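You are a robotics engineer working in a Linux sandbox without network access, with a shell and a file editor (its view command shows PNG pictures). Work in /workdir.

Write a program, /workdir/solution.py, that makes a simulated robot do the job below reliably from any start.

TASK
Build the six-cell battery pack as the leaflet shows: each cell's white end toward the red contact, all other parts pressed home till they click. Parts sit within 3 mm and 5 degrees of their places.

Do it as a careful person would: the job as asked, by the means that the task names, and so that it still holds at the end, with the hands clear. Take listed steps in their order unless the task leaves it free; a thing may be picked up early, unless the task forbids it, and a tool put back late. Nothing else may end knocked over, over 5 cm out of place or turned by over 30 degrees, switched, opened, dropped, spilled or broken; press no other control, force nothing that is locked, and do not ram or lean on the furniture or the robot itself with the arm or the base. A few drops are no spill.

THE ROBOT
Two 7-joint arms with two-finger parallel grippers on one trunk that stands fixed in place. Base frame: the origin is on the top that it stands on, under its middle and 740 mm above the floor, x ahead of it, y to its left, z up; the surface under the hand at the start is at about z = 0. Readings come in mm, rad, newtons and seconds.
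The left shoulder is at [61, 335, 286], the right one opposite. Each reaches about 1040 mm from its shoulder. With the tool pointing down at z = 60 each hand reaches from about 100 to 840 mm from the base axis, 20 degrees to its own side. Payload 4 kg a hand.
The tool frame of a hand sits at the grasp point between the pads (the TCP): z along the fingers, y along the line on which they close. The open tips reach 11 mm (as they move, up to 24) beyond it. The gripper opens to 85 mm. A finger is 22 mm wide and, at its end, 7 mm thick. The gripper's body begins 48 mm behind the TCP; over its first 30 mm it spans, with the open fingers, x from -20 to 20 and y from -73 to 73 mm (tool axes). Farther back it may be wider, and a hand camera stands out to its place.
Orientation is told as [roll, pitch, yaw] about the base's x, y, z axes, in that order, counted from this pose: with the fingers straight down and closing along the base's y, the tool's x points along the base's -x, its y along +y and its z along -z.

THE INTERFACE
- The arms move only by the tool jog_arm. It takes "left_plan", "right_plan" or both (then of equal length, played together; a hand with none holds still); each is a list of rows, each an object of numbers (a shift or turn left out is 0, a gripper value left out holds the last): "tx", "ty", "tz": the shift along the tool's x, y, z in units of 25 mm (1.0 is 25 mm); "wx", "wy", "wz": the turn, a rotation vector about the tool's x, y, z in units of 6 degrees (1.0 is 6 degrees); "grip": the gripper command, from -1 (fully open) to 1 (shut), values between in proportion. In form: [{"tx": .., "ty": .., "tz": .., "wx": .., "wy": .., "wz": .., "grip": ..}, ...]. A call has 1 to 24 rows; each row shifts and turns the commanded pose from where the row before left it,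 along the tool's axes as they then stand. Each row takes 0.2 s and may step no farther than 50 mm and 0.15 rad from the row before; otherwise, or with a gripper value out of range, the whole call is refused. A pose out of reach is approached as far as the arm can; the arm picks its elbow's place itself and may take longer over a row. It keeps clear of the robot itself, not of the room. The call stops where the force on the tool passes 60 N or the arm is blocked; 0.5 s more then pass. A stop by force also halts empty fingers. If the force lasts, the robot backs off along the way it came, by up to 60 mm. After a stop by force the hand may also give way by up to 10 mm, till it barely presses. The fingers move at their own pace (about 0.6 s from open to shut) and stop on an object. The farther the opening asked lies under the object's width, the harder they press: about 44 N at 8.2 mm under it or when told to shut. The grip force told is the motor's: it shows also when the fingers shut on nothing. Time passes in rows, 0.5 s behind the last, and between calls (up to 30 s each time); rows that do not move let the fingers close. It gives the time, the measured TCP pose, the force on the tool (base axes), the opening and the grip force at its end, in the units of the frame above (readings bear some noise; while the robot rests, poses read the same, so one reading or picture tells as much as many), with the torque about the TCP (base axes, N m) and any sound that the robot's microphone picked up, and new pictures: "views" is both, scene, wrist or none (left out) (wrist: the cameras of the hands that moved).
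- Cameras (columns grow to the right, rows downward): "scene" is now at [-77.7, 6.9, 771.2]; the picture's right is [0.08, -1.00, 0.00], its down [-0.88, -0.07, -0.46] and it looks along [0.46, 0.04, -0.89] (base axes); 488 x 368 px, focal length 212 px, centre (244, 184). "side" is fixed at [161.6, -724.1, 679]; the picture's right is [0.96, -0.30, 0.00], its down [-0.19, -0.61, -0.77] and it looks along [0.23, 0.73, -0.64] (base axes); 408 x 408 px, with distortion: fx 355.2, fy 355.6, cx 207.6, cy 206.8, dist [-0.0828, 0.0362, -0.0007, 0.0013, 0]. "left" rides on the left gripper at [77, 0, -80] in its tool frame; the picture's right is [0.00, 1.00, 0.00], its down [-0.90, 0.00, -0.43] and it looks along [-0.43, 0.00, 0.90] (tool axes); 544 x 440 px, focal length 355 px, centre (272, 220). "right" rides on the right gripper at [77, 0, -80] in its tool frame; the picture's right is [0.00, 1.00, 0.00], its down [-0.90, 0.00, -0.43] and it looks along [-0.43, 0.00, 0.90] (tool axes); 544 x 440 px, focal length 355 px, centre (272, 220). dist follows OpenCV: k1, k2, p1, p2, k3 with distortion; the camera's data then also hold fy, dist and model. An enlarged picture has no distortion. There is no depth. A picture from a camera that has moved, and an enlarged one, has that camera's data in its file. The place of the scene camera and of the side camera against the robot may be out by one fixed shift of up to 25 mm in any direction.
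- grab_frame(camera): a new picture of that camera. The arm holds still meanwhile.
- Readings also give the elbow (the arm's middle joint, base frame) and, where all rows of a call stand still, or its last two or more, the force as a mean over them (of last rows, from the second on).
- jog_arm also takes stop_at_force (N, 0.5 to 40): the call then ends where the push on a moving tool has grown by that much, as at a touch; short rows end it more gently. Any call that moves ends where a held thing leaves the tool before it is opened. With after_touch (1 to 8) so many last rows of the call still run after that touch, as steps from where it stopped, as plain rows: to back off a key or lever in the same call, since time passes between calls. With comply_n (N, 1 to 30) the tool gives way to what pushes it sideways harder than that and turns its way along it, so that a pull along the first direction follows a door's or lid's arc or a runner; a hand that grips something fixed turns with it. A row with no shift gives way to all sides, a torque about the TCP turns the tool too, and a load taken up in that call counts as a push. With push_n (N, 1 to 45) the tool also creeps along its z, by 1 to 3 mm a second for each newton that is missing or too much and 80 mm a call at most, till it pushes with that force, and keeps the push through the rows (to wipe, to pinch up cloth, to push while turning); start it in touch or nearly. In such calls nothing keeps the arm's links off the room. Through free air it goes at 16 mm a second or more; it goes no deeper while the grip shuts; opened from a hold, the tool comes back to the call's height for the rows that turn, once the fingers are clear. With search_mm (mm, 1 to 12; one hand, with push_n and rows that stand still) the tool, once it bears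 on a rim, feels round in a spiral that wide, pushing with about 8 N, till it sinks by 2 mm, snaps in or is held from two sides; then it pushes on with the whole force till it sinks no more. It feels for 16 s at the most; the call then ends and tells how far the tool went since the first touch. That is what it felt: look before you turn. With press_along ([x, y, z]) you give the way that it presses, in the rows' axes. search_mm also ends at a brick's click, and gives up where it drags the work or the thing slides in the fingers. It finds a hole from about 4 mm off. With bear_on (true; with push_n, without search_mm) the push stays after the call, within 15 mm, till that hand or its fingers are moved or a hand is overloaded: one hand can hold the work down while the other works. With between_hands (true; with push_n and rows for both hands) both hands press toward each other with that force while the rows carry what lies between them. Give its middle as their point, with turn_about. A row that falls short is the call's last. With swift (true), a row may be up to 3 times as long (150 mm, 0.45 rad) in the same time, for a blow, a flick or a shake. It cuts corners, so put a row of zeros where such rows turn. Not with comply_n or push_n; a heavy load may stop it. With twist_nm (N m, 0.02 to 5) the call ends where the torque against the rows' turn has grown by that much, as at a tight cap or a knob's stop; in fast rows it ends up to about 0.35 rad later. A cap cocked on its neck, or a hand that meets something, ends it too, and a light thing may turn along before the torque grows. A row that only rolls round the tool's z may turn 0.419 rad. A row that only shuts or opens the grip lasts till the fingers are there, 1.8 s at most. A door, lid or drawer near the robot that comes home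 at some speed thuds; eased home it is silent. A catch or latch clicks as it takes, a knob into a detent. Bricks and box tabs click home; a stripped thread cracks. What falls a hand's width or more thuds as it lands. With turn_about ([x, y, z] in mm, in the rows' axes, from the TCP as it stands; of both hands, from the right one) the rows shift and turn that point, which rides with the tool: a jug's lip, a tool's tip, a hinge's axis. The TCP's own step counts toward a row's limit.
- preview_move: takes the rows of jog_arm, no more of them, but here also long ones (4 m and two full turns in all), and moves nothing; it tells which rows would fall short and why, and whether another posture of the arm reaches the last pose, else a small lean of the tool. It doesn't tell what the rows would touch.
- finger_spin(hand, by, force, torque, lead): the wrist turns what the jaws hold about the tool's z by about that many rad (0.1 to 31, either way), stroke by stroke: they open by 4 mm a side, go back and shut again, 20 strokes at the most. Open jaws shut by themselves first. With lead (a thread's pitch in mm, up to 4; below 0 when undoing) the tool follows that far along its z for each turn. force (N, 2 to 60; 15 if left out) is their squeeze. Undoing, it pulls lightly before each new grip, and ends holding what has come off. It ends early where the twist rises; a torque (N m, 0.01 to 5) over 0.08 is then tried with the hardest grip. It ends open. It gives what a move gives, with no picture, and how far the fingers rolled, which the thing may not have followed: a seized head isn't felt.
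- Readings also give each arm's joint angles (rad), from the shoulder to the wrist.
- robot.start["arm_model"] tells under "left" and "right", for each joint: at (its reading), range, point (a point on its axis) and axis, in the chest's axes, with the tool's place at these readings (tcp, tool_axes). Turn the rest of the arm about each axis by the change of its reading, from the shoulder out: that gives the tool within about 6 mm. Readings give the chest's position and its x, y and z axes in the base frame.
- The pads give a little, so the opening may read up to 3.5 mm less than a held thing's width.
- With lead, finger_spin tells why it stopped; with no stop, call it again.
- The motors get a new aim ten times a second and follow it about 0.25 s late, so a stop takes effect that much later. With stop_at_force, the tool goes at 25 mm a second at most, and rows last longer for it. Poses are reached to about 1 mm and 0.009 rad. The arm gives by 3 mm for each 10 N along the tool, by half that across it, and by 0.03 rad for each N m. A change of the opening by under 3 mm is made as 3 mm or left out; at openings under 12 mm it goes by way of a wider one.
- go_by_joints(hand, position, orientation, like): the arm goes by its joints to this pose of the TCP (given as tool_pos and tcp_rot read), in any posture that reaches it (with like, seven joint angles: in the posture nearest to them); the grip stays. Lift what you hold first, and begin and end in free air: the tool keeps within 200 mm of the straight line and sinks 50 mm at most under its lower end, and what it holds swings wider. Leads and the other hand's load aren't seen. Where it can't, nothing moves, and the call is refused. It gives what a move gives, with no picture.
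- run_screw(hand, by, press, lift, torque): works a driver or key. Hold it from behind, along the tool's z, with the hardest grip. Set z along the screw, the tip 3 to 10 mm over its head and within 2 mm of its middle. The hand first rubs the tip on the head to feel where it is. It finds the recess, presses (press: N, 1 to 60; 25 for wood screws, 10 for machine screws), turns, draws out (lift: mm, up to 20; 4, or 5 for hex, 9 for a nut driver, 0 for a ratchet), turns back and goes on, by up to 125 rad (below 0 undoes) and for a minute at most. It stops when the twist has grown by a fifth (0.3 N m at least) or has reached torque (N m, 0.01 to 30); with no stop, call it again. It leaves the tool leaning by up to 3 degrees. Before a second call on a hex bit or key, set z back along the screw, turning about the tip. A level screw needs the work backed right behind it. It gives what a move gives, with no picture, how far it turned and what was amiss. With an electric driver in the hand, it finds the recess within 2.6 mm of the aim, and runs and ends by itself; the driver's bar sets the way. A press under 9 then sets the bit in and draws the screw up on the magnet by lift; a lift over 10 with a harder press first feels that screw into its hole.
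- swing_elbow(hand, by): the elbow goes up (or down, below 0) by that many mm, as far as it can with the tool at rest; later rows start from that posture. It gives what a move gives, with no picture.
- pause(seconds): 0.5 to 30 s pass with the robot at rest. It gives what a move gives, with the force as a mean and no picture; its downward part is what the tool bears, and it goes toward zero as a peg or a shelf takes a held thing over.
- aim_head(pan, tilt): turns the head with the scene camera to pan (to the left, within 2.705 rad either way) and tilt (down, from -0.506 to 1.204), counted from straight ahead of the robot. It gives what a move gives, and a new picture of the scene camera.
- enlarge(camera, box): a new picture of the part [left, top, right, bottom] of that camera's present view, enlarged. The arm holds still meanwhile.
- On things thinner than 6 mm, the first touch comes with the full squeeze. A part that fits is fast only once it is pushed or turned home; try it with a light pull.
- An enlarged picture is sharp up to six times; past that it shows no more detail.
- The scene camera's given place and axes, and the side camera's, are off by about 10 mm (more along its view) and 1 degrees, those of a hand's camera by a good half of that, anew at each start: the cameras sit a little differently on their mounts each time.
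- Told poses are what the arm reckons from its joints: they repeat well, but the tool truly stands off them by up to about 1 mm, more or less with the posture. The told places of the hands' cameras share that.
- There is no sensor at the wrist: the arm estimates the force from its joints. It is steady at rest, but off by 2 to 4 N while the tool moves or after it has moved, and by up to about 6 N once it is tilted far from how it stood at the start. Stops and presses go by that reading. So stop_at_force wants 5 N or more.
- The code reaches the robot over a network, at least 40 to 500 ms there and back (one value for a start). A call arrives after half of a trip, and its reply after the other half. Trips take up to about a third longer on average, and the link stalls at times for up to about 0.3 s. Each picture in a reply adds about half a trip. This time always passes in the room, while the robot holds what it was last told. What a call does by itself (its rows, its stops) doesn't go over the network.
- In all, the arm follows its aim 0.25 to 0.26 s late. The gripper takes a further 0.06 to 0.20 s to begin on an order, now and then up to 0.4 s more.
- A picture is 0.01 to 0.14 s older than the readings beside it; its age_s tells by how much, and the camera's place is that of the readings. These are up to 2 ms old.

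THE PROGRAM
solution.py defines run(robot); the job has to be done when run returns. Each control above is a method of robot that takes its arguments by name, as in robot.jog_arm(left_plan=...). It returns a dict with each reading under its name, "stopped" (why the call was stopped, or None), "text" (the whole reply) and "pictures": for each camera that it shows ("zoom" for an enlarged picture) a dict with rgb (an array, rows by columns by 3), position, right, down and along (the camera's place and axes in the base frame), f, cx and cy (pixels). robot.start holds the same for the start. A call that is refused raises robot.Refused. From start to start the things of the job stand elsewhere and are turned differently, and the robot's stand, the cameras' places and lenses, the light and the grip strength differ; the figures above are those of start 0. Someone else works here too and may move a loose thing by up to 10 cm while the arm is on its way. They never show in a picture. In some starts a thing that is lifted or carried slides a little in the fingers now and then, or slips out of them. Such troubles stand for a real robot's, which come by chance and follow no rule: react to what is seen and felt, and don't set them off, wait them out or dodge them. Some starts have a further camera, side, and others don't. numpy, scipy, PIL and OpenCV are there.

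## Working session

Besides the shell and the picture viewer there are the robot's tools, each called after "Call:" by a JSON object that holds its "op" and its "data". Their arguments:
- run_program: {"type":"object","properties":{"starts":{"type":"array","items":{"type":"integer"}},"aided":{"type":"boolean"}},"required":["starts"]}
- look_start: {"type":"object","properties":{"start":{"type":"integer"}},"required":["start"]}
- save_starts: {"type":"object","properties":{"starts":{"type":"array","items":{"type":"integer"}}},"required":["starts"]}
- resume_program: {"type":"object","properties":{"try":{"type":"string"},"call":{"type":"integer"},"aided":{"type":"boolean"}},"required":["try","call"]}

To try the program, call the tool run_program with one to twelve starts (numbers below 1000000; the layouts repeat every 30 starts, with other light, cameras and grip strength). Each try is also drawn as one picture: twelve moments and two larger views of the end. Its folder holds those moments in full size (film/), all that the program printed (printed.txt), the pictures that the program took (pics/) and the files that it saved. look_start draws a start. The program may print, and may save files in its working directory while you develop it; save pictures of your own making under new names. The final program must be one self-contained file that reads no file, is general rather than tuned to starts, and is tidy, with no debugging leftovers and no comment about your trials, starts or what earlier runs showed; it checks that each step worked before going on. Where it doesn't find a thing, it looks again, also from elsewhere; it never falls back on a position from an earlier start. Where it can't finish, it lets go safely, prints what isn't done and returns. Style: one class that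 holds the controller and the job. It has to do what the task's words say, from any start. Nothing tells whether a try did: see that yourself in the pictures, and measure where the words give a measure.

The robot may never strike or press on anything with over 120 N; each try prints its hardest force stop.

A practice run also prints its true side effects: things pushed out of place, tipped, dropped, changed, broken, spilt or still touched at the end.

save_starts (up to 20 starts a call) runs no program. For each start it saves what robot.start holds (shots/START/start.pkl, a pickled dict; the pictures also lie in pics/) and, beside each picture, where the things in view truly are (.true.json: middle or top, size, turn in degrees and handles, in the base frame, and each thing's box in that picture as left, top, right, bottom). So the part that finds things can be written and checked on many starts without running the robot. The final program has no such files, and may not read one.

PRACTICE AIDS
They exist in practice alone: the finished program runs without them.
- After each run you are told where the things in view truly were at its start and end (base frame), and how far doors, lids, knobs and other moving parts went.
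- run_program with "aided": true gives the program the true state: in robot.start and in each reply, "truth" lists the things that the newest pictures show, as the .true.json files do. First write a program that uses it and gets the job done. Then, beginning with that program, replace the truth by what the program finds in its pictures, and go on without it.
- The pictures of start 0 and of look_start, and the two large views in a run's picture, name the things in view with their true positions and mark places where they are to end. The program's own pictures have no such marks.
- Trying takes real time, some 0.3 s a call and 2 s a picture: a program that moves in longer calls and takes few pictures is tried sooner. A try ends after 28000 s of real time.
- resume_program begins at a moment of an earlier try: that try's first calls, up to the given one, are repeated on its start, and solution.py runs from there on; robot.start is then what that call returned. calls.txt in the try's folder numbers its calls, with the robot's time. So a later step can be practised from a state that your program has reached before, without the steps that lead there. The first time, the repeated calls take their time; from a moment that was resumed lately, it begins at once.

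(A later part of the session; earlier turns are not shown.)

```bash
cd /workdir && wc -l src/*.py && cat build.sh && cat src/f_job.py
```

```text
   250 src/a_geo.py
   195 src/b_things.py
   174 src/c_see.py
   271 src/c_tint.py
   123 src/d_arm.py
   162 src/e_plan.py
   819 src/f_job.py
  1994 total
#!/bin/bash
# ./build.sh final | ./build.sh [LAST] [RESUME] [VERBOSE]
cd /workdir; cat src/[a-y]_*.py > solution.py
if [ "$1" != final ]; then echo "LAST=${1:-99};RESUME='$2';VERBOSE=${3:-0}" >> solution.py; cat devtail.py >> solution.py; fi
python -m py_compile solution.py


# --------------------------------------------------------------------------
# The job
# --------------------------------------------------------------------------

# x, y and yaw of the left and the right hand, and their opening, for each look over the bench
SURVEY = (((400, 260, 20), (420, -380, 30), 85), ((370, 360, 90), (400, -150, 60), 60),
          ((290, 330, 180), (260, -130, 180), 40), ((260, 90, 190), (330, -380, 180), 20),
          ((400, 210, 270), (380, -300, 270), 85))
CLEAR_HEIGHT = 320
PARKING = {"left": (280, 500, CLEAR_HEIGHT), "right": (280, -500, CLEAR_HEIGHT)}
FIXTURES = (TRAY, RAIL, LEAFLET, BLOCK, RACK, HOLDER)
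STOCK = ((TRAY, 1), (RAIL, 1), (LEAFLET, 1), (LID, 1), (CELL, 6), (BLOCK, 1), (RACK, 1), (HOLDER, 1), (BOARD, 1),
         (RED_BRIDGE, 1), (BLUE_BRIDGE, 1), (WHITE_BRIDGE, 2), (FUSE, 1), (SWITCH, 1), (PIN, 2))
TOUCH = 8
PUSHES = (18, 30, 45)
CELL_DROP = 4.0
SEATED = 1.4


class PackBuilder:
    """Builds the pack. A grip is the pose of the tool in the frame of the thing that it takes."""

    def __init__(self, robot):
        self.robot, self.now, self.troubles = robot, robot.start, (Mishap, robot.Refused)
        self.lens = {hand: make_view(robot.start["pictures"][hand]) for hand in HANDS}
        self.mount, self.mat = dict.fromkeys(HANDS, MOUNT), {}
        self.things, self.keep_out, self.border = [], solids_of(TRUNK.shape, np.eye(4)), None
        self.held = dict.fromkeys(HANDS)
        self.aim = {hand: self.pose(hand) for hand in HANDS}
        self.clicks = self.setbacks = self.refusals = 0
        self.random = np.random.default_rng(0)

    # ---- what is where

    def pose(self, hand):
        axes = Rotation.from_euler("xyz", self.now[hand + "_tcp_rot"]).as_matrix()
        return frame(axes * (-1, 1, -1), self.now[hand + "_tool_pos"])

    def angles(self, hand):
        return np.array(self.now[hand + "_joint angles"])

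    def opening(self, hand):
        return max(round(2 * self.now[hand + "_opening"]) / 2, 0.0)

    def holder(self, part):
        return next((hand for hand, hold in self.held.items() if hold and hold.part is part), None)

    def held_pose(self, hand):
        return self.pose(hand) @ inv(self.held[hand].grip)

    def the(self, sort):
        return next(thing for thing in self.things if thing.sort is sort)

    def lying(self, but=None):
        return [thing for thing in self.things if thing is not but and not thing.lost and not self.holder(thing)]

    def solids(self, but=None):
        return self.keep_out + [solid for thing in self.lying(but) for solid in solids_of(thing.sort.shape, thing.pose)]

    def in_hand(self, hand):
        """The hand and what it holds, as shapes with their poses."""
        hold = self.held[hand]
        return [(hand_shape(self.opening(hand)), self.pose(hand))] + (
            [(hold.part.sort.shape, self.held_pose(hand))] if hold else [])

    def screens(self, thing, place):
        """The other things that may hide this one near a place."""
        others = [(other.sort.shape, other.pose) for other in self.lying(thing) if other.sort is not LEAFLET]
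        others += [self.in_hand(hand)[1] for hand, hold in self.held.items() if hold and hold.part is not thing]
        return [(form, pose) for form, pose in others
                if np.linalg.norm(apply(pose, form.middle) - place) < form.radius + min(thing.sort.shape.radius, 110) + 30]

    def slots(self, sort):
        """Where a thing stands if it is in a holder of its own."""
        holders = [thing for thing in self.lying() if thing.sort is HOLDER and sort is BOARD]
        return [holder.pose @ shift(BOARD.heights[1] * Z) @ spin(Z, 90) for holder in holders]

    def on_bench(self, places):
        return (depth_in(self.border, places) > 10) & (np.hypot(places[:, 0], places[:, 1]) > 75)

    # ---- moving

    def listen(self, reply):
        self.clicks += any(line.startswith("heard") and ("snap" in line or "click" in line)
                           for line in reply["text"].lower().splitlines())

    def heed(self, reply):
        """Take in the readings after a move: what clicked, and whether the fingers still hold their parts."""
        self.now = reply
        self.listen(reply)
        for hand, hold in self.held.items():
            if hold and self.opening(hand) < max(hold.opening - 3, 1.5):
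                hold.part.pose, hold.part.lost = self.held_pose(hand), True
                self.held[hand] = None
                raise Mishap("it slipped out of the fingers")

    def jog(self, hand, goals, stride=12.0, **options):
        """Go in straight lines through the goals; tells whether nothing stopped the hand."""
        distance, angle = apart(self.aim[hand], self.pose(hand))
        path = [self.aim[hand] if distance < 1.5 and angle < 0.8 else self.pose(hand)]
        for goal in goals:
            path += glide(path[-1], goal, stride, stride / 100)
        rows, self.aim[hand] = as_rows(path), path[-1]
        for first in range(0, len(rows), 24):
            self.heed(self.robot.jog_arm(**{hand + "_plan": rows[first:first + 24]}, **options))
            if self.now["stopped"]:
                return False
        return True

    def set_opening(self, hand, opening):
        self.heed(self.robot.jog_arm(**{hand + "_plan": [{"grip": grip_value(opening)}]}))

    def route(self, hand, goal):
        """A way to the goal, as joint angles, that keeps clear of everything: low with a load, else quick."""
        start, end, hold = self.angles(hand), posture(hand, goal)[0], self.held[hand]
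        solids = self.solids() + [solid for shown in self.in_hand(OTHER[hand]) for solid in solids_of(*shown)]
        loads = [(hand_shape(self.opening(hand)), np.eye(4))]
        loads += [(hold.part.sort.shape, inv(hold.grip))] if hold else []

        def gaps(poses):
            return np.min([np.minimum(room(form, poses @ place, solids, 20), headroom(form, poses @ place) - 15)
                           for form, place in loads], axis=0)
        ends = tool_poses(hand, np.array([start, end]))
        tightest = gaps(ends) - 2

        def clear(poses):
            wanted = (tightest + 0.1 * np.linalg.norm(poses[:, None, :3, 3] - ends[:, :3, 3], axis=2)).min(axis=1)
            return np.all(gaps(poses) >= np.minimum(wanted, 18))

        def free(*way):
            poses = np.vstack([sweep(hand, *leg) for leg in zip(way, way[1:])])
            return np.abs(poses[:, 1:3, 3]).max() < 640 and clear(poses[2::5]) and clear(poses)
        usual = [*(low_ways(hand, start, end) if hold else []), *raised_ways(start, end)]
        way = next((way for way in usual if free(*way)), None) if self.refusals < 2 else None
        way = roaming_way(start, end, free, self.random) if way is None else way
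        if way is None:
            raise Mishap("there is no free way for the arm")
        return way[1:]

    def hop(self, hand, angles, pose=None, halvings=4):
        """Turn the joints straight to these angles; what the robot won't do at once is done in halves."""
        pose = tool_poses(hand, angles[None])[0] if pose is None else pose
        try:
            self.heed(self.robot.go_by_joints(
                hand=hand, position=pose[:3, 3].tolist(), like=angles.tolist(),
                orientation=Rotation.from_matrix(pose[:3, :3] * (-1, 1, -1)).as_euler("xyz").tolist()))
        except self.robot.Refused:
            if not halvings:
                self.refusals += 1
                raise
            self.hop(hand, (self.angles(hand) + angles) / 2, None, halvings - 1)
            self.hop(hand, angles, pose, halvings - 1)
        self.aim[hand] = pose
        if apart(self.pose(hand), pose)[0] > 6:
            raise Mishap("the arm did not get to its goal")

    def travel(self, hand, goal, opening=None):
        """Go a long way through free air, with the fingers as narrow as they are at either end."""
        if opening is not None and opening < self.opening(hand) - 2:
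            self.set_opening(hand, opening)
        *stops, end = self.route(hand, goal)
        for angles in stops:
            self.hop(hand, angles)
        self.hop(hand, end, goal)
        self.refusals = 0
        if opening is not None and opening > self.opening(hand) + 2:
            self.set_opening(hand, opening)

    def effort(self, hand, poses):
        """The cost of going to each pose: the arm's strain there, and how far its joints have to turn."""
        angles, costs = posture(hand, poses)
        return costs + 0.5 * np.abs(angles - self.angles(hand)).max(axis=-1)

    def park(self, hand):
        if np.linalg.norm(self.pose(hand)[:3, 3] - PARKING[hand]) > 30:
            poses = np.array([downward(PARKING[hand], yaw) for yaw in range(0, 360, 20)])
            self.travel(hand, poses[np.argmin(self.effort(hand, poses))])

    def creep(self, hand, *goals, stride=4.0):
        """Go slowly through near goals; tells whether nothing was touched."""
        return self.jog(hand, goals, stride, stop_at_force=TOUCH)

    def withdraw(self, hand, way):
        """Move off straight, also when a push has left the arm's aim deeper than the tool."""
        goal = shift(way) @ self.pose(hand)
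        for _ in range(4):
            self.jog(hand, [goal])
            if apart(self.pose(hand), goal)[0] < 6:
                return

    def push(self, hand, force, **options):
        """Press straight down. The arm gives outward under a load, so it is driven a little toward its shoulder."""
        pose = self.pose(hand)
        way = unit((SHOULDER[hand] - pose[:3, 3]) * (1, 1, 0) / 1200 * (not options) - Z)
        self.heed(self.robot.jog_arm(**{hand + "_plan": [{"tz": 0.0}] * 6}, push_n=force,
                                     press_along=(way @ pose[:3, :3]).tolist(), **options))

    # ---- looking

    def view_of(self, hand, picture):
        view = make_view(picture)
        view.hand, view.opening, view.tool = hand, self.opening(hand), view.pose @ inv(MOUNT)
        view.pose, view.screens = view.tool @ self.mount[hand], [(fingers_shape(view.opening), view.tool)]
        return view

    def paint(self, view):
        label(view, self.mat[view.hand], [apply(pose, piece) for form, pose in view.screens for piece in form.solids])
        return view

    def look(self, hand, points=None, margin=8):
        """A new picture of the hand's camera, enlarged to the points and `margin` mm round them."""
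        if points is None:
            reply = self.robot.grab_frame(camera=hand)
        else:
            lens = self.lens[hand]
            lens.pose = self.pose(hand) @ self.mount[hand]
            pixels = np.clip(project(lens, points), 0, lens.size)
            spread = np.ptp(pixels, axis=0) + 2 * margin * pixels_per_mm(lens, points.mean(axis=0))
            half = lens.size / 2 * np.clip((spread / lens.size).max(), 1 / 6, 1)
            centre = np.clip((pixels.min(axis=0) + pixels.max(axis=0)) / 2, half, lens.size - half)
            reply = self.robot.enlarge(camera=hand, box=[round(c) for c in (*(centre - half), *(centre + half))])
        self.listen(reply)
        view, other = self.view_of(hand, *reply["pictures"].values()), OTHER[hand]
        if apart(self.pose(other), view.tool)[0] < 150:
            view.screens.append((fingers_shape(self.opening(other)), self.pose(other)))
        return self.paint(view)

    def survey(self, turn_by=0):
        """Pictures of the whole bench, from above everything on it."""
        for hand in HANDS:
            if self.pose(hand)[2, 3] < CLEAR_HEIGHT - 5:
                self.jog(hand, [above(self.pose(hand), CLEAR_HEIGHT - self.pose(hand)[2, 3])], 40)
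        views = []
        for *places, opening in SURVEY:
            for hand, (x, y, yaw) in zip(HANDS, places):
                self.travel(hand, downward((x, y, CLEAR_HEIGHT), yaw + turn_by), opening)
                views.append(self.view_of(hand, self.robot.grab_frame(camera=hand)["pictures"][hand]))
        return views

    def fit_mount(self, hand, views, landmarks, reaches, slack):
        """Correct where a camera sits on its hand, by the finger pads and by things whose places are known."""
        forms, frames = [], []
        for view in (view for view in views if view.hand == hand):
            shown = [pads_shape(view.opening)] + [moved(thing.sort.shape, inv(view.tool) @ thing.pose)
                                                  for thing in landmarks if showing([view], thing.sort.shape, thing.pose)]
            forms += shown
            frames += [Record(**{**vars(view), "pose": self.mount[hand], "screens": []})] * len(shown)
        self.mount[hand] = inv(fit(forms, np.eye(4), frames, reaches, slack)[0]) @ self.mount[hand]
        for view in views:
            view.pose = view.tool @ self.mount[view.hand]

    def calibrate(self, views):
        for hand in HANDS:
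            own = [view for view in views if view.hand == hand]
            self.mat[hand] = mat_tint(own)
            narrow = min(own, key=lambda view: abs(view.opening - 40))
            pads, _ = find_pads(Record(**{**vars(narrow), "pose": MOUNT, "screens": []}), pads_shape(narrow.opening))
            self.mount[hand] = inv(pads) @ MOUNT
            self.fit_mount(hand, views, [], (1, 0.7, 0.5, 0.4), (3, 3, 3, 0.02, 0.02, 0.02))
        self.take_stock(views, ((TRAY, 1), (LID, 1), (BLOCK, 1)))
        for reaches in ((5, 4, 3), (3, 2), (3, 2), (2, 1.5), (1.5, 1), (1, 1)):
            for thing in self.lying():
                thing.pose, _ = fit(thing.sort.shape, thing.pose, showing(views, thing.sort.shape, thing.pose),
                                    reaches, (3, 3, 1e-3, 1e-5, 1e-5, 0.02))
            for hand in HANDS:
                self.fit_mount(hand, views, self.lying(), np.minimum(reaches, 2), (2, 2, 2, 0.01, 0.01, 0.01))

    def take_stock(self, views, stock):
        """Find the things in the survey's pictures, and mark where the hands must not go."""
        strike_out([self.paint(view) for view in views], TRUNK.shape, np.eye(4))
        self.things, (self.border, far, left) = [], mat_border(views)
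        tall = [block((far - 3, far + 300), pm(1200), (0, 1000)), block((430, far), (left - 3, left + 500), (0, 800))]
        for sort, count in stock:
            nearest = self.the(TRAY).pose[0, 3] if sort is LEAFLET and not self.the(TRAY).lost else -np.inf
            found = search(sort, views, lambda places: self.on_bench(places) & (places[:, 0] > nearest),
                           spread_of(sort, len(sort.rests) > 1 or sort is PIN), count + 3)
< truncated lines 293-553 >
...* gap_cost(hands_room((width, grip), (other_width, grips[index])), least)
                options += [(cost, other_width, other) for cost, other in zip(costs, grips[index])]
        tried = []
        for cost, other_width, other in sorted(options, key=lambda option: option[0]):
            if cost < bound and not any(np.allclose(other[:3, :3], axes) for axes in tried):
                tried.append(other[:3, :3])
                more, place = self.meeting(giver, part, (grip, other), (width, other_width))
                if cost + more < bound:
                    bound = cost + more
                    best = Record(cost=bound, place=place, grip=other, width=other_width, exact=True)
        return best

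    def pick_options(self, part, candidates):
        """Those of the candidate grips with which a hand can take the part from where it lies, the best first."""
        sort, solids, options = part.sort, self.solids(part), []
        floor = apply(part.pose, sort.shape.corners)[:, 2].min()
        floor = floor if floor < 2 else 0
        for pose, width, grips, costs in candidates(sort, part.pose):
            index = np.flatnonzero(tilt(pose @ grips) < 50)
            tools = pose @ grips[index]
            low = np.minimum(*(headroom(hand_shape(w), tools) for w in (width, open_for(width))))
            costs = costs[index] + (tilt(tools) / 22) ** 2 + self.whim(tools) + np.where(low < floor + 0.6, np.inf, 0)
            for hand in HANDS:
                own = costs + np.maximum(strain(hand, tools), strain(hand, behind(tools, 40)))
                best = np.argsort(own)[:1200]
                best = best[np.isfinite(own[best])]
                own[best] += grazing(sort, width, grips[index[best]])
                best = best[np.isfinite(own[best])]
                own = own[best] + gap_cost(gripping_room(width, tools[best], solids), 0.5)
                options += [Record(cost=cost, hand=hand, pose=pose, grip=grip, width=width, exact=candidates is exact_grips)
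                            for cost, grip in zip(own, grips[index[best]]) if np.isfinite(cost)]
        return sorted(options, key=lambda option: option.cost)

    def plan_pick(self, part, seats):
        """The pick that leads on best: straight to the seat, by the other hand, or else to a free spot."""
        options = self.pick_options(part, exact_grips)
        if not options or options[0].cost > ROUGH:
            rough = self.pick_options(part, rough_grips)
            if rough and (not options or rough[0].cost < options[0].cost):
                return rough[0]
        if not options:
            raise Mishap("there is no room to grip it")
        best, bound = options[0], options[0].cost + 22
        if seats is None:
            return best
        for hand, width in {(option.hand, option.width) for option in options}:
            group = [option for option in options if (option.hand, option.width) == (hand, width)]
            costs = self.seating(hand, part, seats, width, np.array([option.grip for option in group]), 0.5)[0]
            for option, cost in zip(group, costs):
                if option.cost + cost < bound:
                    best, bound = option, option.cost + cost
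        if bound > options[0].cost + 8:
            takeovers = {hand: self.takeovers(OTHER[hand], part, seats) for hand in HANDS}
            for option in (option for option in options if option.cost + 5 < bound):
                plan = self.plan_handover(option.hand, part, option.width, option.grip, takeovers[option.hand],
                                          1.2, bound - option.cost - 5)
                if plan:
                    best, bound = option, option.cost + plan.cost + 5
        return best

    def plan_put_down(self, hand):
        """A tool pose that lays the held part on a free spot within reach of both hands."""
        hold = self.held[hand]
        form, solids, fingers = hold.part.sort.shape, self.solids(), hand_shape(open_for(hold.width))
        rests = hold.part.sort.rests + ([spin(Y, -90)] if hold.part.sort is PIN else [])
        lean = min((rest @ hold.grip for rest in rests), key=tilt)
        if tilt(lean) > 35:
            lean = turn(swing(lean[:3, 2], -Z) * (1 - 35 / tilt(lean))) @ lean
        lean = shift(-apply(lean @ inv(hold.grip), form.middle)) @ lean
        lean = above(lean, -min(headroom(form, lean @ inv(hold.grip)), headroom(fingers, lean)))
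        options = grid(range(200, 520, 30), range(-330, 360, 30), range(0, 360, 30))
        options = options[self.on_bench(options * (1, 1, 0))]
        tools = stack(np.radians(options[:, 2:]) * Z, options * (1, 1, 0)) @ lean
        centres = stack(0 * options, options * (1, 1, 0)) @ downward(30 * Z)
        costs = self.effort(hand, tools) + self.whim(tools) + sum(
            ramp(np.abs(span_of(each, centres)[1] - 480), 100, 260).clip(0, 8) for each in HANDS)
        index = np.flatnonzero(np.isfinite(costs))
        gaps = room(form, tools[index] @ inv(hold.grip), solids, 40)
        costs = costs[index] + ramp(gaps, 40, 6) * 2
        for k in np.argsort(costs)[:100]:
            if np.isfinite(costs[k]) and gripping_room(hold.width, tools[index[k], None], solids)[0] > 2.9:
                return tools[index[k]]
        raise Mishap("there is no free spot to lay it on")

    # ---- handling

    def take(self, hand, part, pose, plan):
        """From just before the part: go in and shut the fingers on it."""
        goal, width = pose @ plan.grip, plan.width
        self.creep(hand, behind(goal, 25), goal)
        if apart(self.pose(hand), goal)[0] < 2.5:
            grip = inv(pose) @ self.pose(hand)
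            self.set_opening(hand, 0)
            if max(width - 3.5 if plan.exact else 0, 2) <= self.opening(hand) <= width + 1.5:
                self.held[hand] = Record(part=part, grip=grip, width=width, opening=self.opening(hand), sure=False,
                                         setbacks=self.setbacks)
                self.held[hand].view = self.look_at_hold(hand)
                return
            self.set_opening(hand, max(open_for(width), self.opening(hand) + 6))
        self.withdraw(hand, -40 * goal[:3, 2])
        raise Mishap("the fingers did not get hold of it")

    def let_go(self, hand):
        hold, pose = self.held[hand], self.pose(hand)
        hold.part.pose, self.held[hand] = self.held_pose(hand), None
        self.set_opening(hand, open_for(hold.width))
        self.withdraw(hand, -45 * pose[:3, 2])

    def pick(self, part, seats):
        plan = self.plan_pick(part, seats)
        self.park(OTHER[plan.hand])
        self.travel(plan.hand, behind(plan.pose @ plan.grip, 40), open_for(plan.width))
        pose = self.refit(plan.hand, part, plan.pose)
        self.take(plan.hand, part, pose, plan)
        self.withdraw(plan.hand, 45 * Z)
        if seats is not None and plan.exact:
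            self.measure_hold(plan.hand)

    def hand_over(self, giver, plan):
        taker, hold = OTHER[giver], self.held[giver]
        self.park(taker)
        self.travel(giver, plan.place @ hold.grip)
        self.travel(taker, behind(self.held_pose(giver) @ plan.grip, 45), open_for(plan.width))
        self.measure_hold(giver)
        if hands_room((hold.width, hold.grip), (plan.width, plan.grip[None]))[0] < 0.2:
            raise Mishap("it has slid in the fingers")
        pose = self.refit(taker, hold.part, self.held_pose(giver))
        self.take(taker, hold.part, pose, plan)
        self.let_go(giver)
        self.park(giver)
        self.measure_hold(taker)

    def put_down(self, hand):
        part, goal = self.held[hand].part, self.plan_put_down(hand)
        self.park(OTHER[hand])
        self.travel(hand, above(goal, 40))
        self.creep(hand, goal, stride=3)
        self.let_go(hand)
        part.pose = canonical(part.sort, part.pose)

    def lookout(self, hand, expected):
        """Where a hand stands to see a seat: over it, or beside it if the held part would hide the tray."""
        hold, aside = self.held[hand], 75 * (self.held[hand].part.sort is LID)
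        poses = np.array([above(expected @ shift(0, side * aside, 0) @ hold.grip, 32) for side in (1, -1)])
        return poses[np.argmin(strain(hand, poses) - room(hand_shape(hold.width), poses, self.solids(), 20))]

    def insert(self, hand, seat):
        """Bring the held part down into its seat, push till it clicks, and let go."""
        hold, part = self.held[hand], self.held[hand].part
        expected, heights = self.the(TRAY).pose @ seat, np.arange(30.0)
        tight = room(part.sort.shape, np.array([above(expected, h) for h in heights]), self.solids(), 3) < 1.5
        entry = heights[tight].max(initial=5)
        self.park(OTHER[hand])
        self.travel(hand, self.lookout(hand, expected))
        self.measure_hold(hand)
        if not np.isfinite(self.seating(hand, part, seat[None], hold.width, hold.grip[None], -4)[0][0]):
            raise Mishap("it has slid in the fingers")
        goal, part.seat = self.sight_seat(hand, part, seat)[0] @ hold.grip, seat
        if self.creep(hand, above(goal, 28), above(goal, entry + 2)):
            self.creep(hand, above(goal, -0.5 if part.sort.clicks else CELL_DROP), stride=2)

        def short():
            return self.pose(hand)[2, 3] - goal[2, 3]
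        if short() > max(entry - 5, 4.5):
            self.push(hand, 12, search_mm=3)
        if short() > max(entry - 5, 4.5):
            self.withdraw(hand, 35 * Z)
            raise Mishap("it caught on the rim of its seat")
        if part.sort.clicks and not self.clicks:
            self.push(hand, PUSHES[0])
        self.let_go(hand)

    def offset_from(self, hand, part, seat):
        """Look at a part that is in or on its seat: the seat as seen, and how far the part is off (mm and degrees)."""
        target, view = self.sight_seat(hand, part, seat)
        slack = (1, 1, 3, *[min(0.08, 3 / part.sort.shape.radius)] * 3)
        pose, support = best_fit(part.sort, [above(target, height) for height in (0, 4, 8)], [view], slack,
                                 self.screens(part, target[:3, 3]))
        if support < 0.25:
            part.lost = True
            raise Mishap("it is not in its seat")
        part.pose = self.the(TRAY).pose @ seat @ inv(target) @ pose
        return target, *apart(target, pose)

    def press(self, hand, part, pose, top):
        """Press on a place of a part with the shut fingers; gives how high it then stands over its due pose.
        A fuse is pressed with the rounded corner of the finger tips, to spare what stands beside it."""
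        place, yaw = apply(pose, top), np.degrees(np.arctan2(pose[1, 0], pose[0, 0]))
        leans, angles = ((-18, 18), (0, 180)) if part.sort in (FUSE, SWITCH) else ((0,), (0, 90, 180, 270))
        tools = np.array([downward(place + 5 * Z, yaw + angle, lean) @ shift(6 * np.sign(lean), 0, 5 - tip_reach(0))
                          for angle, lean in grid(angles, leans)])
        goal = tools[np.argmin(self.effort(hand, tools) - room(hand_shape(0), above(tools, 3), self.solids(part), 3))]
        self.travel(hand, above(goal, 25), 0)
        self.creep(hand, above(goal, -1), stride=3)
        for force in PUSHES if part.sort.clicks else (10, 25):
            self.push(hand, force)
            height = self.pose(hand)[2, 3] - goal[2, 3]
            if self.clicks if part.sort.clicks else height < SEATED:
                break
        self.withdraw(hand, 45 * Z)
        return height

    def finish(self, hand, part, seat):
        """Press home a part that was put into its seat and hasn't clicked; tells whether it is home then."""
        target, distance, angle = self.offset_from(hand, part, seat)
        target[2, 3] = seat[2, 3]
        if distance < 10 and angle < 12:
            for top in part.sort.tops:
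                height = self.press(hand, part, target, top)
                if self.clicks if part.sort.clicks else abs(height) < SEATED:
                    return True
        raise Mishap("it did not go home")

    def advance(self, part, seats):
        """Take a part one step toward its seat; tells whether it is home."""
        if not self.holder(part):
            self.pick(part, seats if self.examine(part) else None)
        hand = self.holder(part)
        hold = self.held[hand]
        if hold.sure and self.setbacks < hold.setbacks + 2:
            cost, seat = (value[0] for value in self.seating(hand, part, seats, hold.width, hold.grip[None], -2.5))
            if np.isfinite(cost):
                self.insert(hand, seats[seat])
                return part.sort.clicks and self.clicks or self.finish(hand, part, seats[seat])
            plan = self.plan_handover(hand, part, hold.width, hold.grip, self.takeovers(OTHER[hand], part, seats), 0.8)
            if plan:
                self.hand_over(hand, plan)
                return False
        self.put_down(hand)
        return False

    def mount_part(self, sort, seats):
        """Bring a part of this kind into its seat; tells whether that worked."""
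        part = min((thing for thing in self.things if thing.sort is sort and not thing.home), key=lambda thing: thing.lost)
        self.setbacks, self.clicks, part.seat = 0, 0, seats[0]
        for _ in range(14):
            try:
                part.home = self.advance(part, seats)
            except self.troubles as mishap:
                print(f"{sort.name}: {mishap}")
                self.setbacks += 1
                part.home = sort.clicks and self.clicks and not self.holder(part)
            if part.home:
                part.pose, part.lost = self.the(TRAY).pose @ part.seat, False
                return True
        return False

    def find_bench(self):
        views = [self.view_of(hand, self.robot.start["pictures"][hand]) for hand in HANDS]
        for turn_by in (0, 45):
            views += self.survey(turn_by)
            self.calibrate(views)
            self.take_stock(views, STOCK)
            if not any(self.the(sort).lost for sort in FIXTURES):
                break
        tray = self.the(TRAY)
        if not tray.lost:
            tray.pose, _ = fit(TRAY.shape, tray.pose, showing(views, TRAY.shape, tray.pose), (4, 3, 2, 1.5, 1, 1),
                               (3, 3, 1e-3, 1e-5, 1e-5, 0.02))
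        return not tray.lost

    def clear_away(self):
        for hand in HANDS:
            try:
                if self.held[hand]:
                    self.put_down(hand)
                self.park(hand)
            except self.troubles as mishap:
                print(f"{hand} hand: {mishap}")

    def run(self):
        steps = leaflet_steps()
        if self.find_bench():
            while steps and self.mount_part(*steps[0]):
                print(f"{steps.pop(0)[0].name}: in place")
        self.clear_away()
        print("Not done: " + ", ".join(sort.name for sort, _ in steps) if steps else "The pack is built.")


def run(robot):
    PackBuilder(robot).run()
```

```bash
cd /workdir && sed -n 290,556p src/f_job.py
```

```text
                self.border = np.vstack([self.border, np.array([0, 1, 0, 0]) @ inv(rail)])
                tall += [apply(rail, block(pm(272), (near, 500), (0, top))) for near, top in ((35, 120), (170, 275))]
        self.keep_out = solids_of(TRUNK.shape, np.eye(4)) + solids_of(bulk(tall), np.eye(4))

    def viewpoint(self, part, views, distance, hands=HANDS):
        """The hand and the pose that show most of what the views have not shown of a part."""
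        form, middle = part.sort.shape, apply(part.pose, part.sort.shape.middle)
        spots, normals = apply(part.pose, form.spots[:200]), form.normals[:200] @ part.pose[:3, :3].T
        screens, solids = self.screens(part, middle), self.solids()

        def facing(eye):
            hidden = np.any([screened(*screen, spots, eye) for screen in screens], axis=0)
            return np.maximum(np.sum(normals * unit(eye - spots), axis=1), 0) * ~hidden

        def framed(tool_pose):
            lens = Record(**{**vars(self.lens["left"]), "pose": tool_pose @ MOUNT})
            return in_picture(lens, project(lens, spots)) & ~screened(fingers_shape(85), tool_pose, spots, lens.pose[:3, 3])
        eyes = [view.pose[:3, 3] for view in views]
        known = np.max([facing(view.pose[:3, 3]) * framed(view.tool) for view in views] + [np.zeros(len(spots))], axis=0)
        poses, costs = [], []
        for yaw, slant in itertools.product(range(0, 360, 20), (25, 42) if distance < 250 else (12, 28)):
            eye = apply(shift(middle) @ spin(Z, yaw) @ spin(Y, -slant), distance * Z)
            gain = np.maximum(facing(eye) - known, 0)
            for pitch in (pitch for pitch in (-15, 0, 15) if 10 <= slant + pitch <= 43):
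                poses.append(downward(eye, yaw, pitch) @ shift(-MOUNT[:3, 3]))
                seen = framed(poses[-1])
                costs.append(9 * any(np.linalg.norm(eye - other) < 0.4 * distance for other in eyes)
                             - 40 * np.mean(gain * seen) - 10 * np.mean(seen) + abs(pitch) / 20)
        poses = np.array(poses)
        gaps = np.min([np.minimum(room(hand_shape(width), poses, solids, 15), headroom(hand_shape(width), poses) - 10)
                       for width in (13, 85)], axis=0)
        costs = {hand: costs + ramp(gaps, 15, 6) + self.effort(hand, poses) + self.whim(poses) for hand in hands}
        hand = min(hands, key=lambda hand: costs[hand].min())
        if np.isfinite(costs[hand].min()):
            return hand, poses[np.argmin(costs[hand])]
        if distance > 420:
            raise Mishap("there is no place to look at it from")
        return self.viewpoint(part, views, distance + 70)

    def look_at(self, part, views, distance, margin):
        hand, pose = self.viewpoint(part, views, distance, [views[-1].hand] if views else HANDS)
        self.park(OTHER[hand])
        self.travel(hand, pose, 85)
        return self.look(hand, apply(part.pose, part.sort.shape.corners), margin)

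    def whereabouts(self, part):
        """Poses that a part may have: the last one known, then what new pictures show round there or anywhere."""
        sort = Record(**{**vars(part.sort), "rests": LYING + UPRIGHT + [spin(X, 180)], "heights": (0, 12, 24)})
        last = part.pose
        if not part.lost:
            yield last
        for turn_by in (None, 0, 45)[last is None:]:
            part.pose, part.lost, views = last, True, []
            if turn_by is None:
                part.pose = above(last, 10 - apply(last, sort.shape.middle)[2])
                with contextlib.suppress(*self.troubles):
                    while len(views) < 3:
                        views.append(self.look_at(part, views, 330, 400))
            else:
                self.park("left"), self.park("right")
                views = [self.paint(view) for view in self.survey(turn_by + 10 * self.setbacks)]
            strike_out(views, TRUNK.shape, np.eye(4))
            for thing in self.lying(part):
                strike_out(views, thing.sort.shape, thing.pose)
            found = search(sort, views, self.on_bench, spread_of(sort, True), 4) if views else []
            yield from [pose for pose in found[:3] if likeness(sort, pose, views) > (0.3 if turn_by is None else 0.1)]

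    def locate(self, part, views):
        """Fit a part to close views, resting level if they allow it; tells whether they bear it out."""
        sort, form, fits = part.sort, part.sort.shape, []
        screens = self.screens(part, apply(part.pose, form.middle))
        for start in (part.pose, *climb(form, np.array([part.pose] * 3), views, spread_of(sort, True))[:2]):
            for guise in sort.guises:
                fits.append(fit_together(sort, canonical(sort, start) @ guise, views, (4, 4, 4, 0.2, 0.2, 0.2), screens))
        resting = [(pose, 1e-3) for pose in self.slots(sort)] + [(above(self.the(TRAY).pose @ part.seat, 2), 3)]
        for start in (part.pose, max(fits, key=lambda found: found.merit).pose):
            for guise, height in itertools.product(sort.guises, sort.heights):
                level = canonical(sort, start, 8) @ guise
                drop = apply(level, form.corners)[:, 2].min() - height
                if abs(drop) < 6 and np.abs(level[2, :3]).max() > 0.99999:
                    resting.append((above(level, -drop), 1e-3))
        for pose, play in resting:
            if apart(pose, part.pose)[0] < 30:
                fits.append(fit_together(sort, pose, views, (4, 4, play, 1e-5, 1e-5, 0.2), screens))
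                fits[-1].merit += 0.08
        best = max(fits, key=lambda found: found.merit)
        if not borne_out(sort, best.pose, best.support, best.views):
            return False
        part.pose, views[:] = best.pose, best.views
        self.relate(part, views)
        part.pose = canonical(sort, part.pose)
        return True

    def relate(self, part, views):
        """Make the poses of a part and of the things close by agree, as the same views show them."""
        gaps = {thing: room(part.sort.shape, part.pose, solids_of(thing.sort.shape, thing.pose), 20)[0]
                for thing in self.lying(part) if thing.sort is not LEAFLET and not thing.home}
        near, anchored = sorted((thing for thing in gaps if gaps[thing] < 20), key=gaps.get), False
        for thing in sorted(near, key=lambda thing: thing.sort not in FIXTURES):
            fixed, screens = thing.sort in FIXTURES, self.screens(thing, part.pose[:3, 3])
            seen, support = fit(thing.sort.shape, thing.pose, views, FINE,
                                (1.5, 1.5, 0.7, 1e-5, 1e-5, 1e-5 if fixed else 0.02), screens)
            if support > 0.5 and not fixed:
                thing.pose = seen
            elif support > 0.5 and not anchored:
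                anchored = True
                for shown in (part, *views):
                    shown.pose = thing.pose @ inv(seen) @ shown.pose

    def examine(self, part):
        """Get the exact pose of a loose part; tells whether it is known which of its sides is the top."""
        distance = max(165, 2.2 * part.sort.shape.radius)
        for part.pose in self.whereabouts(part):
            part.lost, views = False, []
            with contextlib.suppress(*self.troubles):
                while len(views) < 2:
                    views.append(self.look_at(part, views, distance, 20))
                if self.locate(part, views):
                    break
        else:
            part.lost = True
            raise Mishap("it is nowhere to be seen")
        while part.sort in (FUSE, SWITCH):
            screens = self.screens(part, part.pose[:3, 3])
            seen = fit_together(part.sort, part.pose, views, (0.1, 0.1, 0.1, 0.02, 0.02, 0.02), screens)
            side = contact_side(seen.pose, seen.views, screens)
            if side is not None:
                part.pose = part.pose @ side
                break
            if len(views) == 4:
                return False
            views.append(self.look_at(part, views, distance, 20))
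        return True

    def refit(self, hand, part, pose):
        """Where this hand's camera sees a part that should be at about this pose. One picture says little of
        depth: that comes from the level that the part lies on, or from the hand that holds it."""
        form, middle = part.sort.shape, apply(pose, part.sort.shape.middle)
        view, screens = self.look(hand, apply(pose, form.corners), 10), self.screens(part, middle)
        basis, turns = ((line_of_sight(view, middle), (0.02, 0.02, 0.02)) if self.holder(part) else
                        (np.eye(3), (0.004, 0.004, 0.04)))
        starts = [pose, *nudged(form, pose, view, screens, 6, basis)]
        found, support = best_fit(part.sort, starts, [view], (2, 2, 0.15, *turns), screens, basis)
        if not borne_out(part.sort, found, support, [view]):
            raise Mishap("it is not where it was")
        return found

    def look_at_hold(self, hand):
        return self.look(hand, apply(self.held_pose(hand), self.held[hand].part.sort.shape.corners))

    def measure_hold(self, hand):
        """See how the part sits in the fingers, unless that is known and it hasn't slid."""
        hold, view = self.held[hand], self.look_at_hold(hand)
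        sort, form = hold.part.sort, hold.part.sort.shape
        slide = slide_between(form, hold.grip, hold.view, view)
        if hold.sure and slide is not None and abs(slide) < 0.6:
            return
        start, swivel = view.tool @ shift(0, 0, slide or 0) @ inv(hold.grip), min(0.3, 8 / form.radius)
        axes = line_of_sight(view, apply(start, form.middle))
        slack = 3, 0.5, 0.1 + (3 if slide is None else abs(slide) / 4), 0.02, swivel / 2, 0.02
        pose, support = best_fit(sort, [start, *nudged(form, start, view, (), 2.4, axes)], [view], slack, basis=axes)
        if slide is None or support < 0.5:
            starts = climb(form, np.array([start] * 2), [view], np.array([4, 0, slack[2], 0, swivel, 0]), 14, axes)
            pose, support = best_fit(sort, [start, *starts], [view], slack, basis=axes)
        hold.sure = support > 0.3
        if not hold.sure:
            raise Mishap("it is not plain how it sits in the fingers")
        hold.grip, hold.view = inv(pose) @ view.tool, view

    def guide(self, part):
        """The thing that a part is lined up with, and the tray's frame in that thing's."""
        return (self.the(LID), shift(-22 * Z)) if part.sort is PIN else (self.the(TRAY), np.eye(4))

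    def sight_seat(self, hand, part, seat):
        """The pose of a seat as this hand's camera sees it from here, and the picture."""
        guide, tray = self.guide(part)
        expected = guide.pose @ tray @ seat
        view = self.look(hand, apply(expected, part.sort.shape.corners), 25)
        form, screens = guide.sort.shape, self.screens(guide, expected[:3, 3])
        pose, support = max((fit(form, start, [view], FINE, (1.5, 1.5, 1, 0.003, 0.003, 0.006), screens)
                             for start in (guide.pose, *nudged(form, guide.pose, view, screens, 4))),
                            key=lambda found: found[1])
        if support < 0.2:
            raise Mishap("its place can't be made out")
        return pose @ tray @ seat, view

    # ---- planning

    def whim(self, poses):
        """A cost that leads to other choices after each setback."""
        weights = np.random.default_rng(self.setbacks).normal(size=(3, 4)) * (1.5, 1.5, 1.5, 0.01)
        return min(self.setbacks, 3) * (1 + np.sin(np.sum(poses[..., :3, :] * weights, axis=(-1, -2))))

    def seating(self, hand, part, seats, width, grips, least):
        """For each grip, the cost of seating the part with it, and the best seat."""
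        tools = above(self.the(TRAY).pose @ seats, 0 if part.sort.clicks else CELL_DROP)[:, None] @ grips
        costs = ramp(tilt(tools), 0, 22)
        if np.isfinite(costs).any():
            costs = costs + strain(hand, tools) + strain(hand, above(tools, 35))
            free = np.isfinite(costs)
            costs[free] += gap_cost(gripping_room(width, tools[free], self.solids(part)), least)
        return costs.min(axis=0), costs.argmin(axis=0)

    def takeovers(self, hand, part, seats):
        """Grips from the top with which a hand could seat the part: widths, grips and costs."""
        options = []
        for faces in part.sort.pinches:
            grips, costs = grips_on(part.sort, faces)
            index = np.flatnonzero(tilt(grips) < 1)
            index = index[grazing(part.sort, faces.width, grips[index]) == 0]
            costs = costs[index] + self.seating(hand, part, seats, faces.width, grips[index], 0.5)[0]
            order, chosen = [k for k in np.argsort(costs) if np.isfinite(costs[k])], []
            for k in order:
                kinds = [grips[index[j], :3] - grips[index[k], :3] for j in chosen]
                if all(np.abs(d[:, :3]).max() > 1 or abs(d[2, 3]) > 0.4 or np.abs(d[:2, 3]).max() > 6 for d in kinds):
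                    chosen.append(k)
            if chosen:
                options.append((faces.width, grips[index[chosen[:24]]], costs[chosen[:24]]))
        return options

    def meeting(self, giver, part, grips, widths):
        """The cost and the pose of the part for a change of hands with these two grips."""
        taker, (given, taken) = OTHER[giver], grips
        up, across = -unit(given[:3, 2] + taken[:3, 2]), unit(taken[:3, 2] - given[:3, 2])
        across = across if taker == "right" else -across
        places, costs = meeting_places()
        poses = places @ inv(frame(np.column_stack([np.cross(across, up), across, up]), part.sort.shape.middle))
        over_tray = np.all(np.abs(apply(inv(self.the(TRAY).pose), places[:, :3, 3])[:, :2]) < (175, 70), axis=1)
        costs = costs + 2 * over_tray + self.whim(poses) + sum(
            np.maximum(strain(hand, poses @ grip), strain(hand, behind(poses @ grip, 45)))
            for hand, grip in zip((giver, taker), grips))
        best = np.argsort(costs)[:40]
        best = best[np.isfinite(costs[best])]
        solids = self.solids(part)
        loads = [(hand_shape(open_for(width)), behind(grip, back)) for width, grip in zip(widths, grips)
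                 for back in (0, 45)] + [(part.sort.shape, np.eye(4))]
        for k in best:
            if all(min(room(form, poses[k] @ place, solids, 16)[0], headroom(form, poses[k] @ place)) > 15
                   for form, place in loads):
                return costs[k], poses[k]
        return np.inf, None

    def plan_handover(self, giver, part, width, grip, takeovers, least, bound=np.inf):
        """The best way, if any costs less than `bound`, to pass on a part that is held with this grip."""
        options, best = [], None
        for other_width, grips, costs in takeovers:
            apartness = grips[:, :3, 2] @ grip[:3, 2]
            index = np.flatnonzero((costs < bound) & (apartness < 0.6) & (apartness > -0.75))
            if len(index):
                costs = costs[index] + 2 * gap_cost(hands_room((width, grip), (other_width, grips[index])), least)
                options += [(cost, other_width, other) for cost, other in zip(costs, grips[index])]
        tried = []
        for cost, other_width, other in sorted(options, key=lambda option: option[0]):
            if cost < bound and not any(np.allclose(other[:3, :3], axes) for axes in tried):
                tried.append(other[:3, :3])
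                more, place = self.meeting(giver, part, (grip, other), (width, other_width))
                if cost + more < bound:
                    bound = cost + more
                    best = Record(cost=bound, place=place, grip=other, width=other_width, exact=True)
        return best

    def pick_options(self, part, candidates):
        """Those of the candidate grips with which a hand can take the part from where it lies, the best first."""
        sort, solids, options = part.sort, self.solids(part), []
        floor = apply(part.pose, sort.shape.corners)[:, 2].min()
        floor = floor if floor < 2 else 0
        for pose, width, grips, costs in candidates(sort, part.pose):
```

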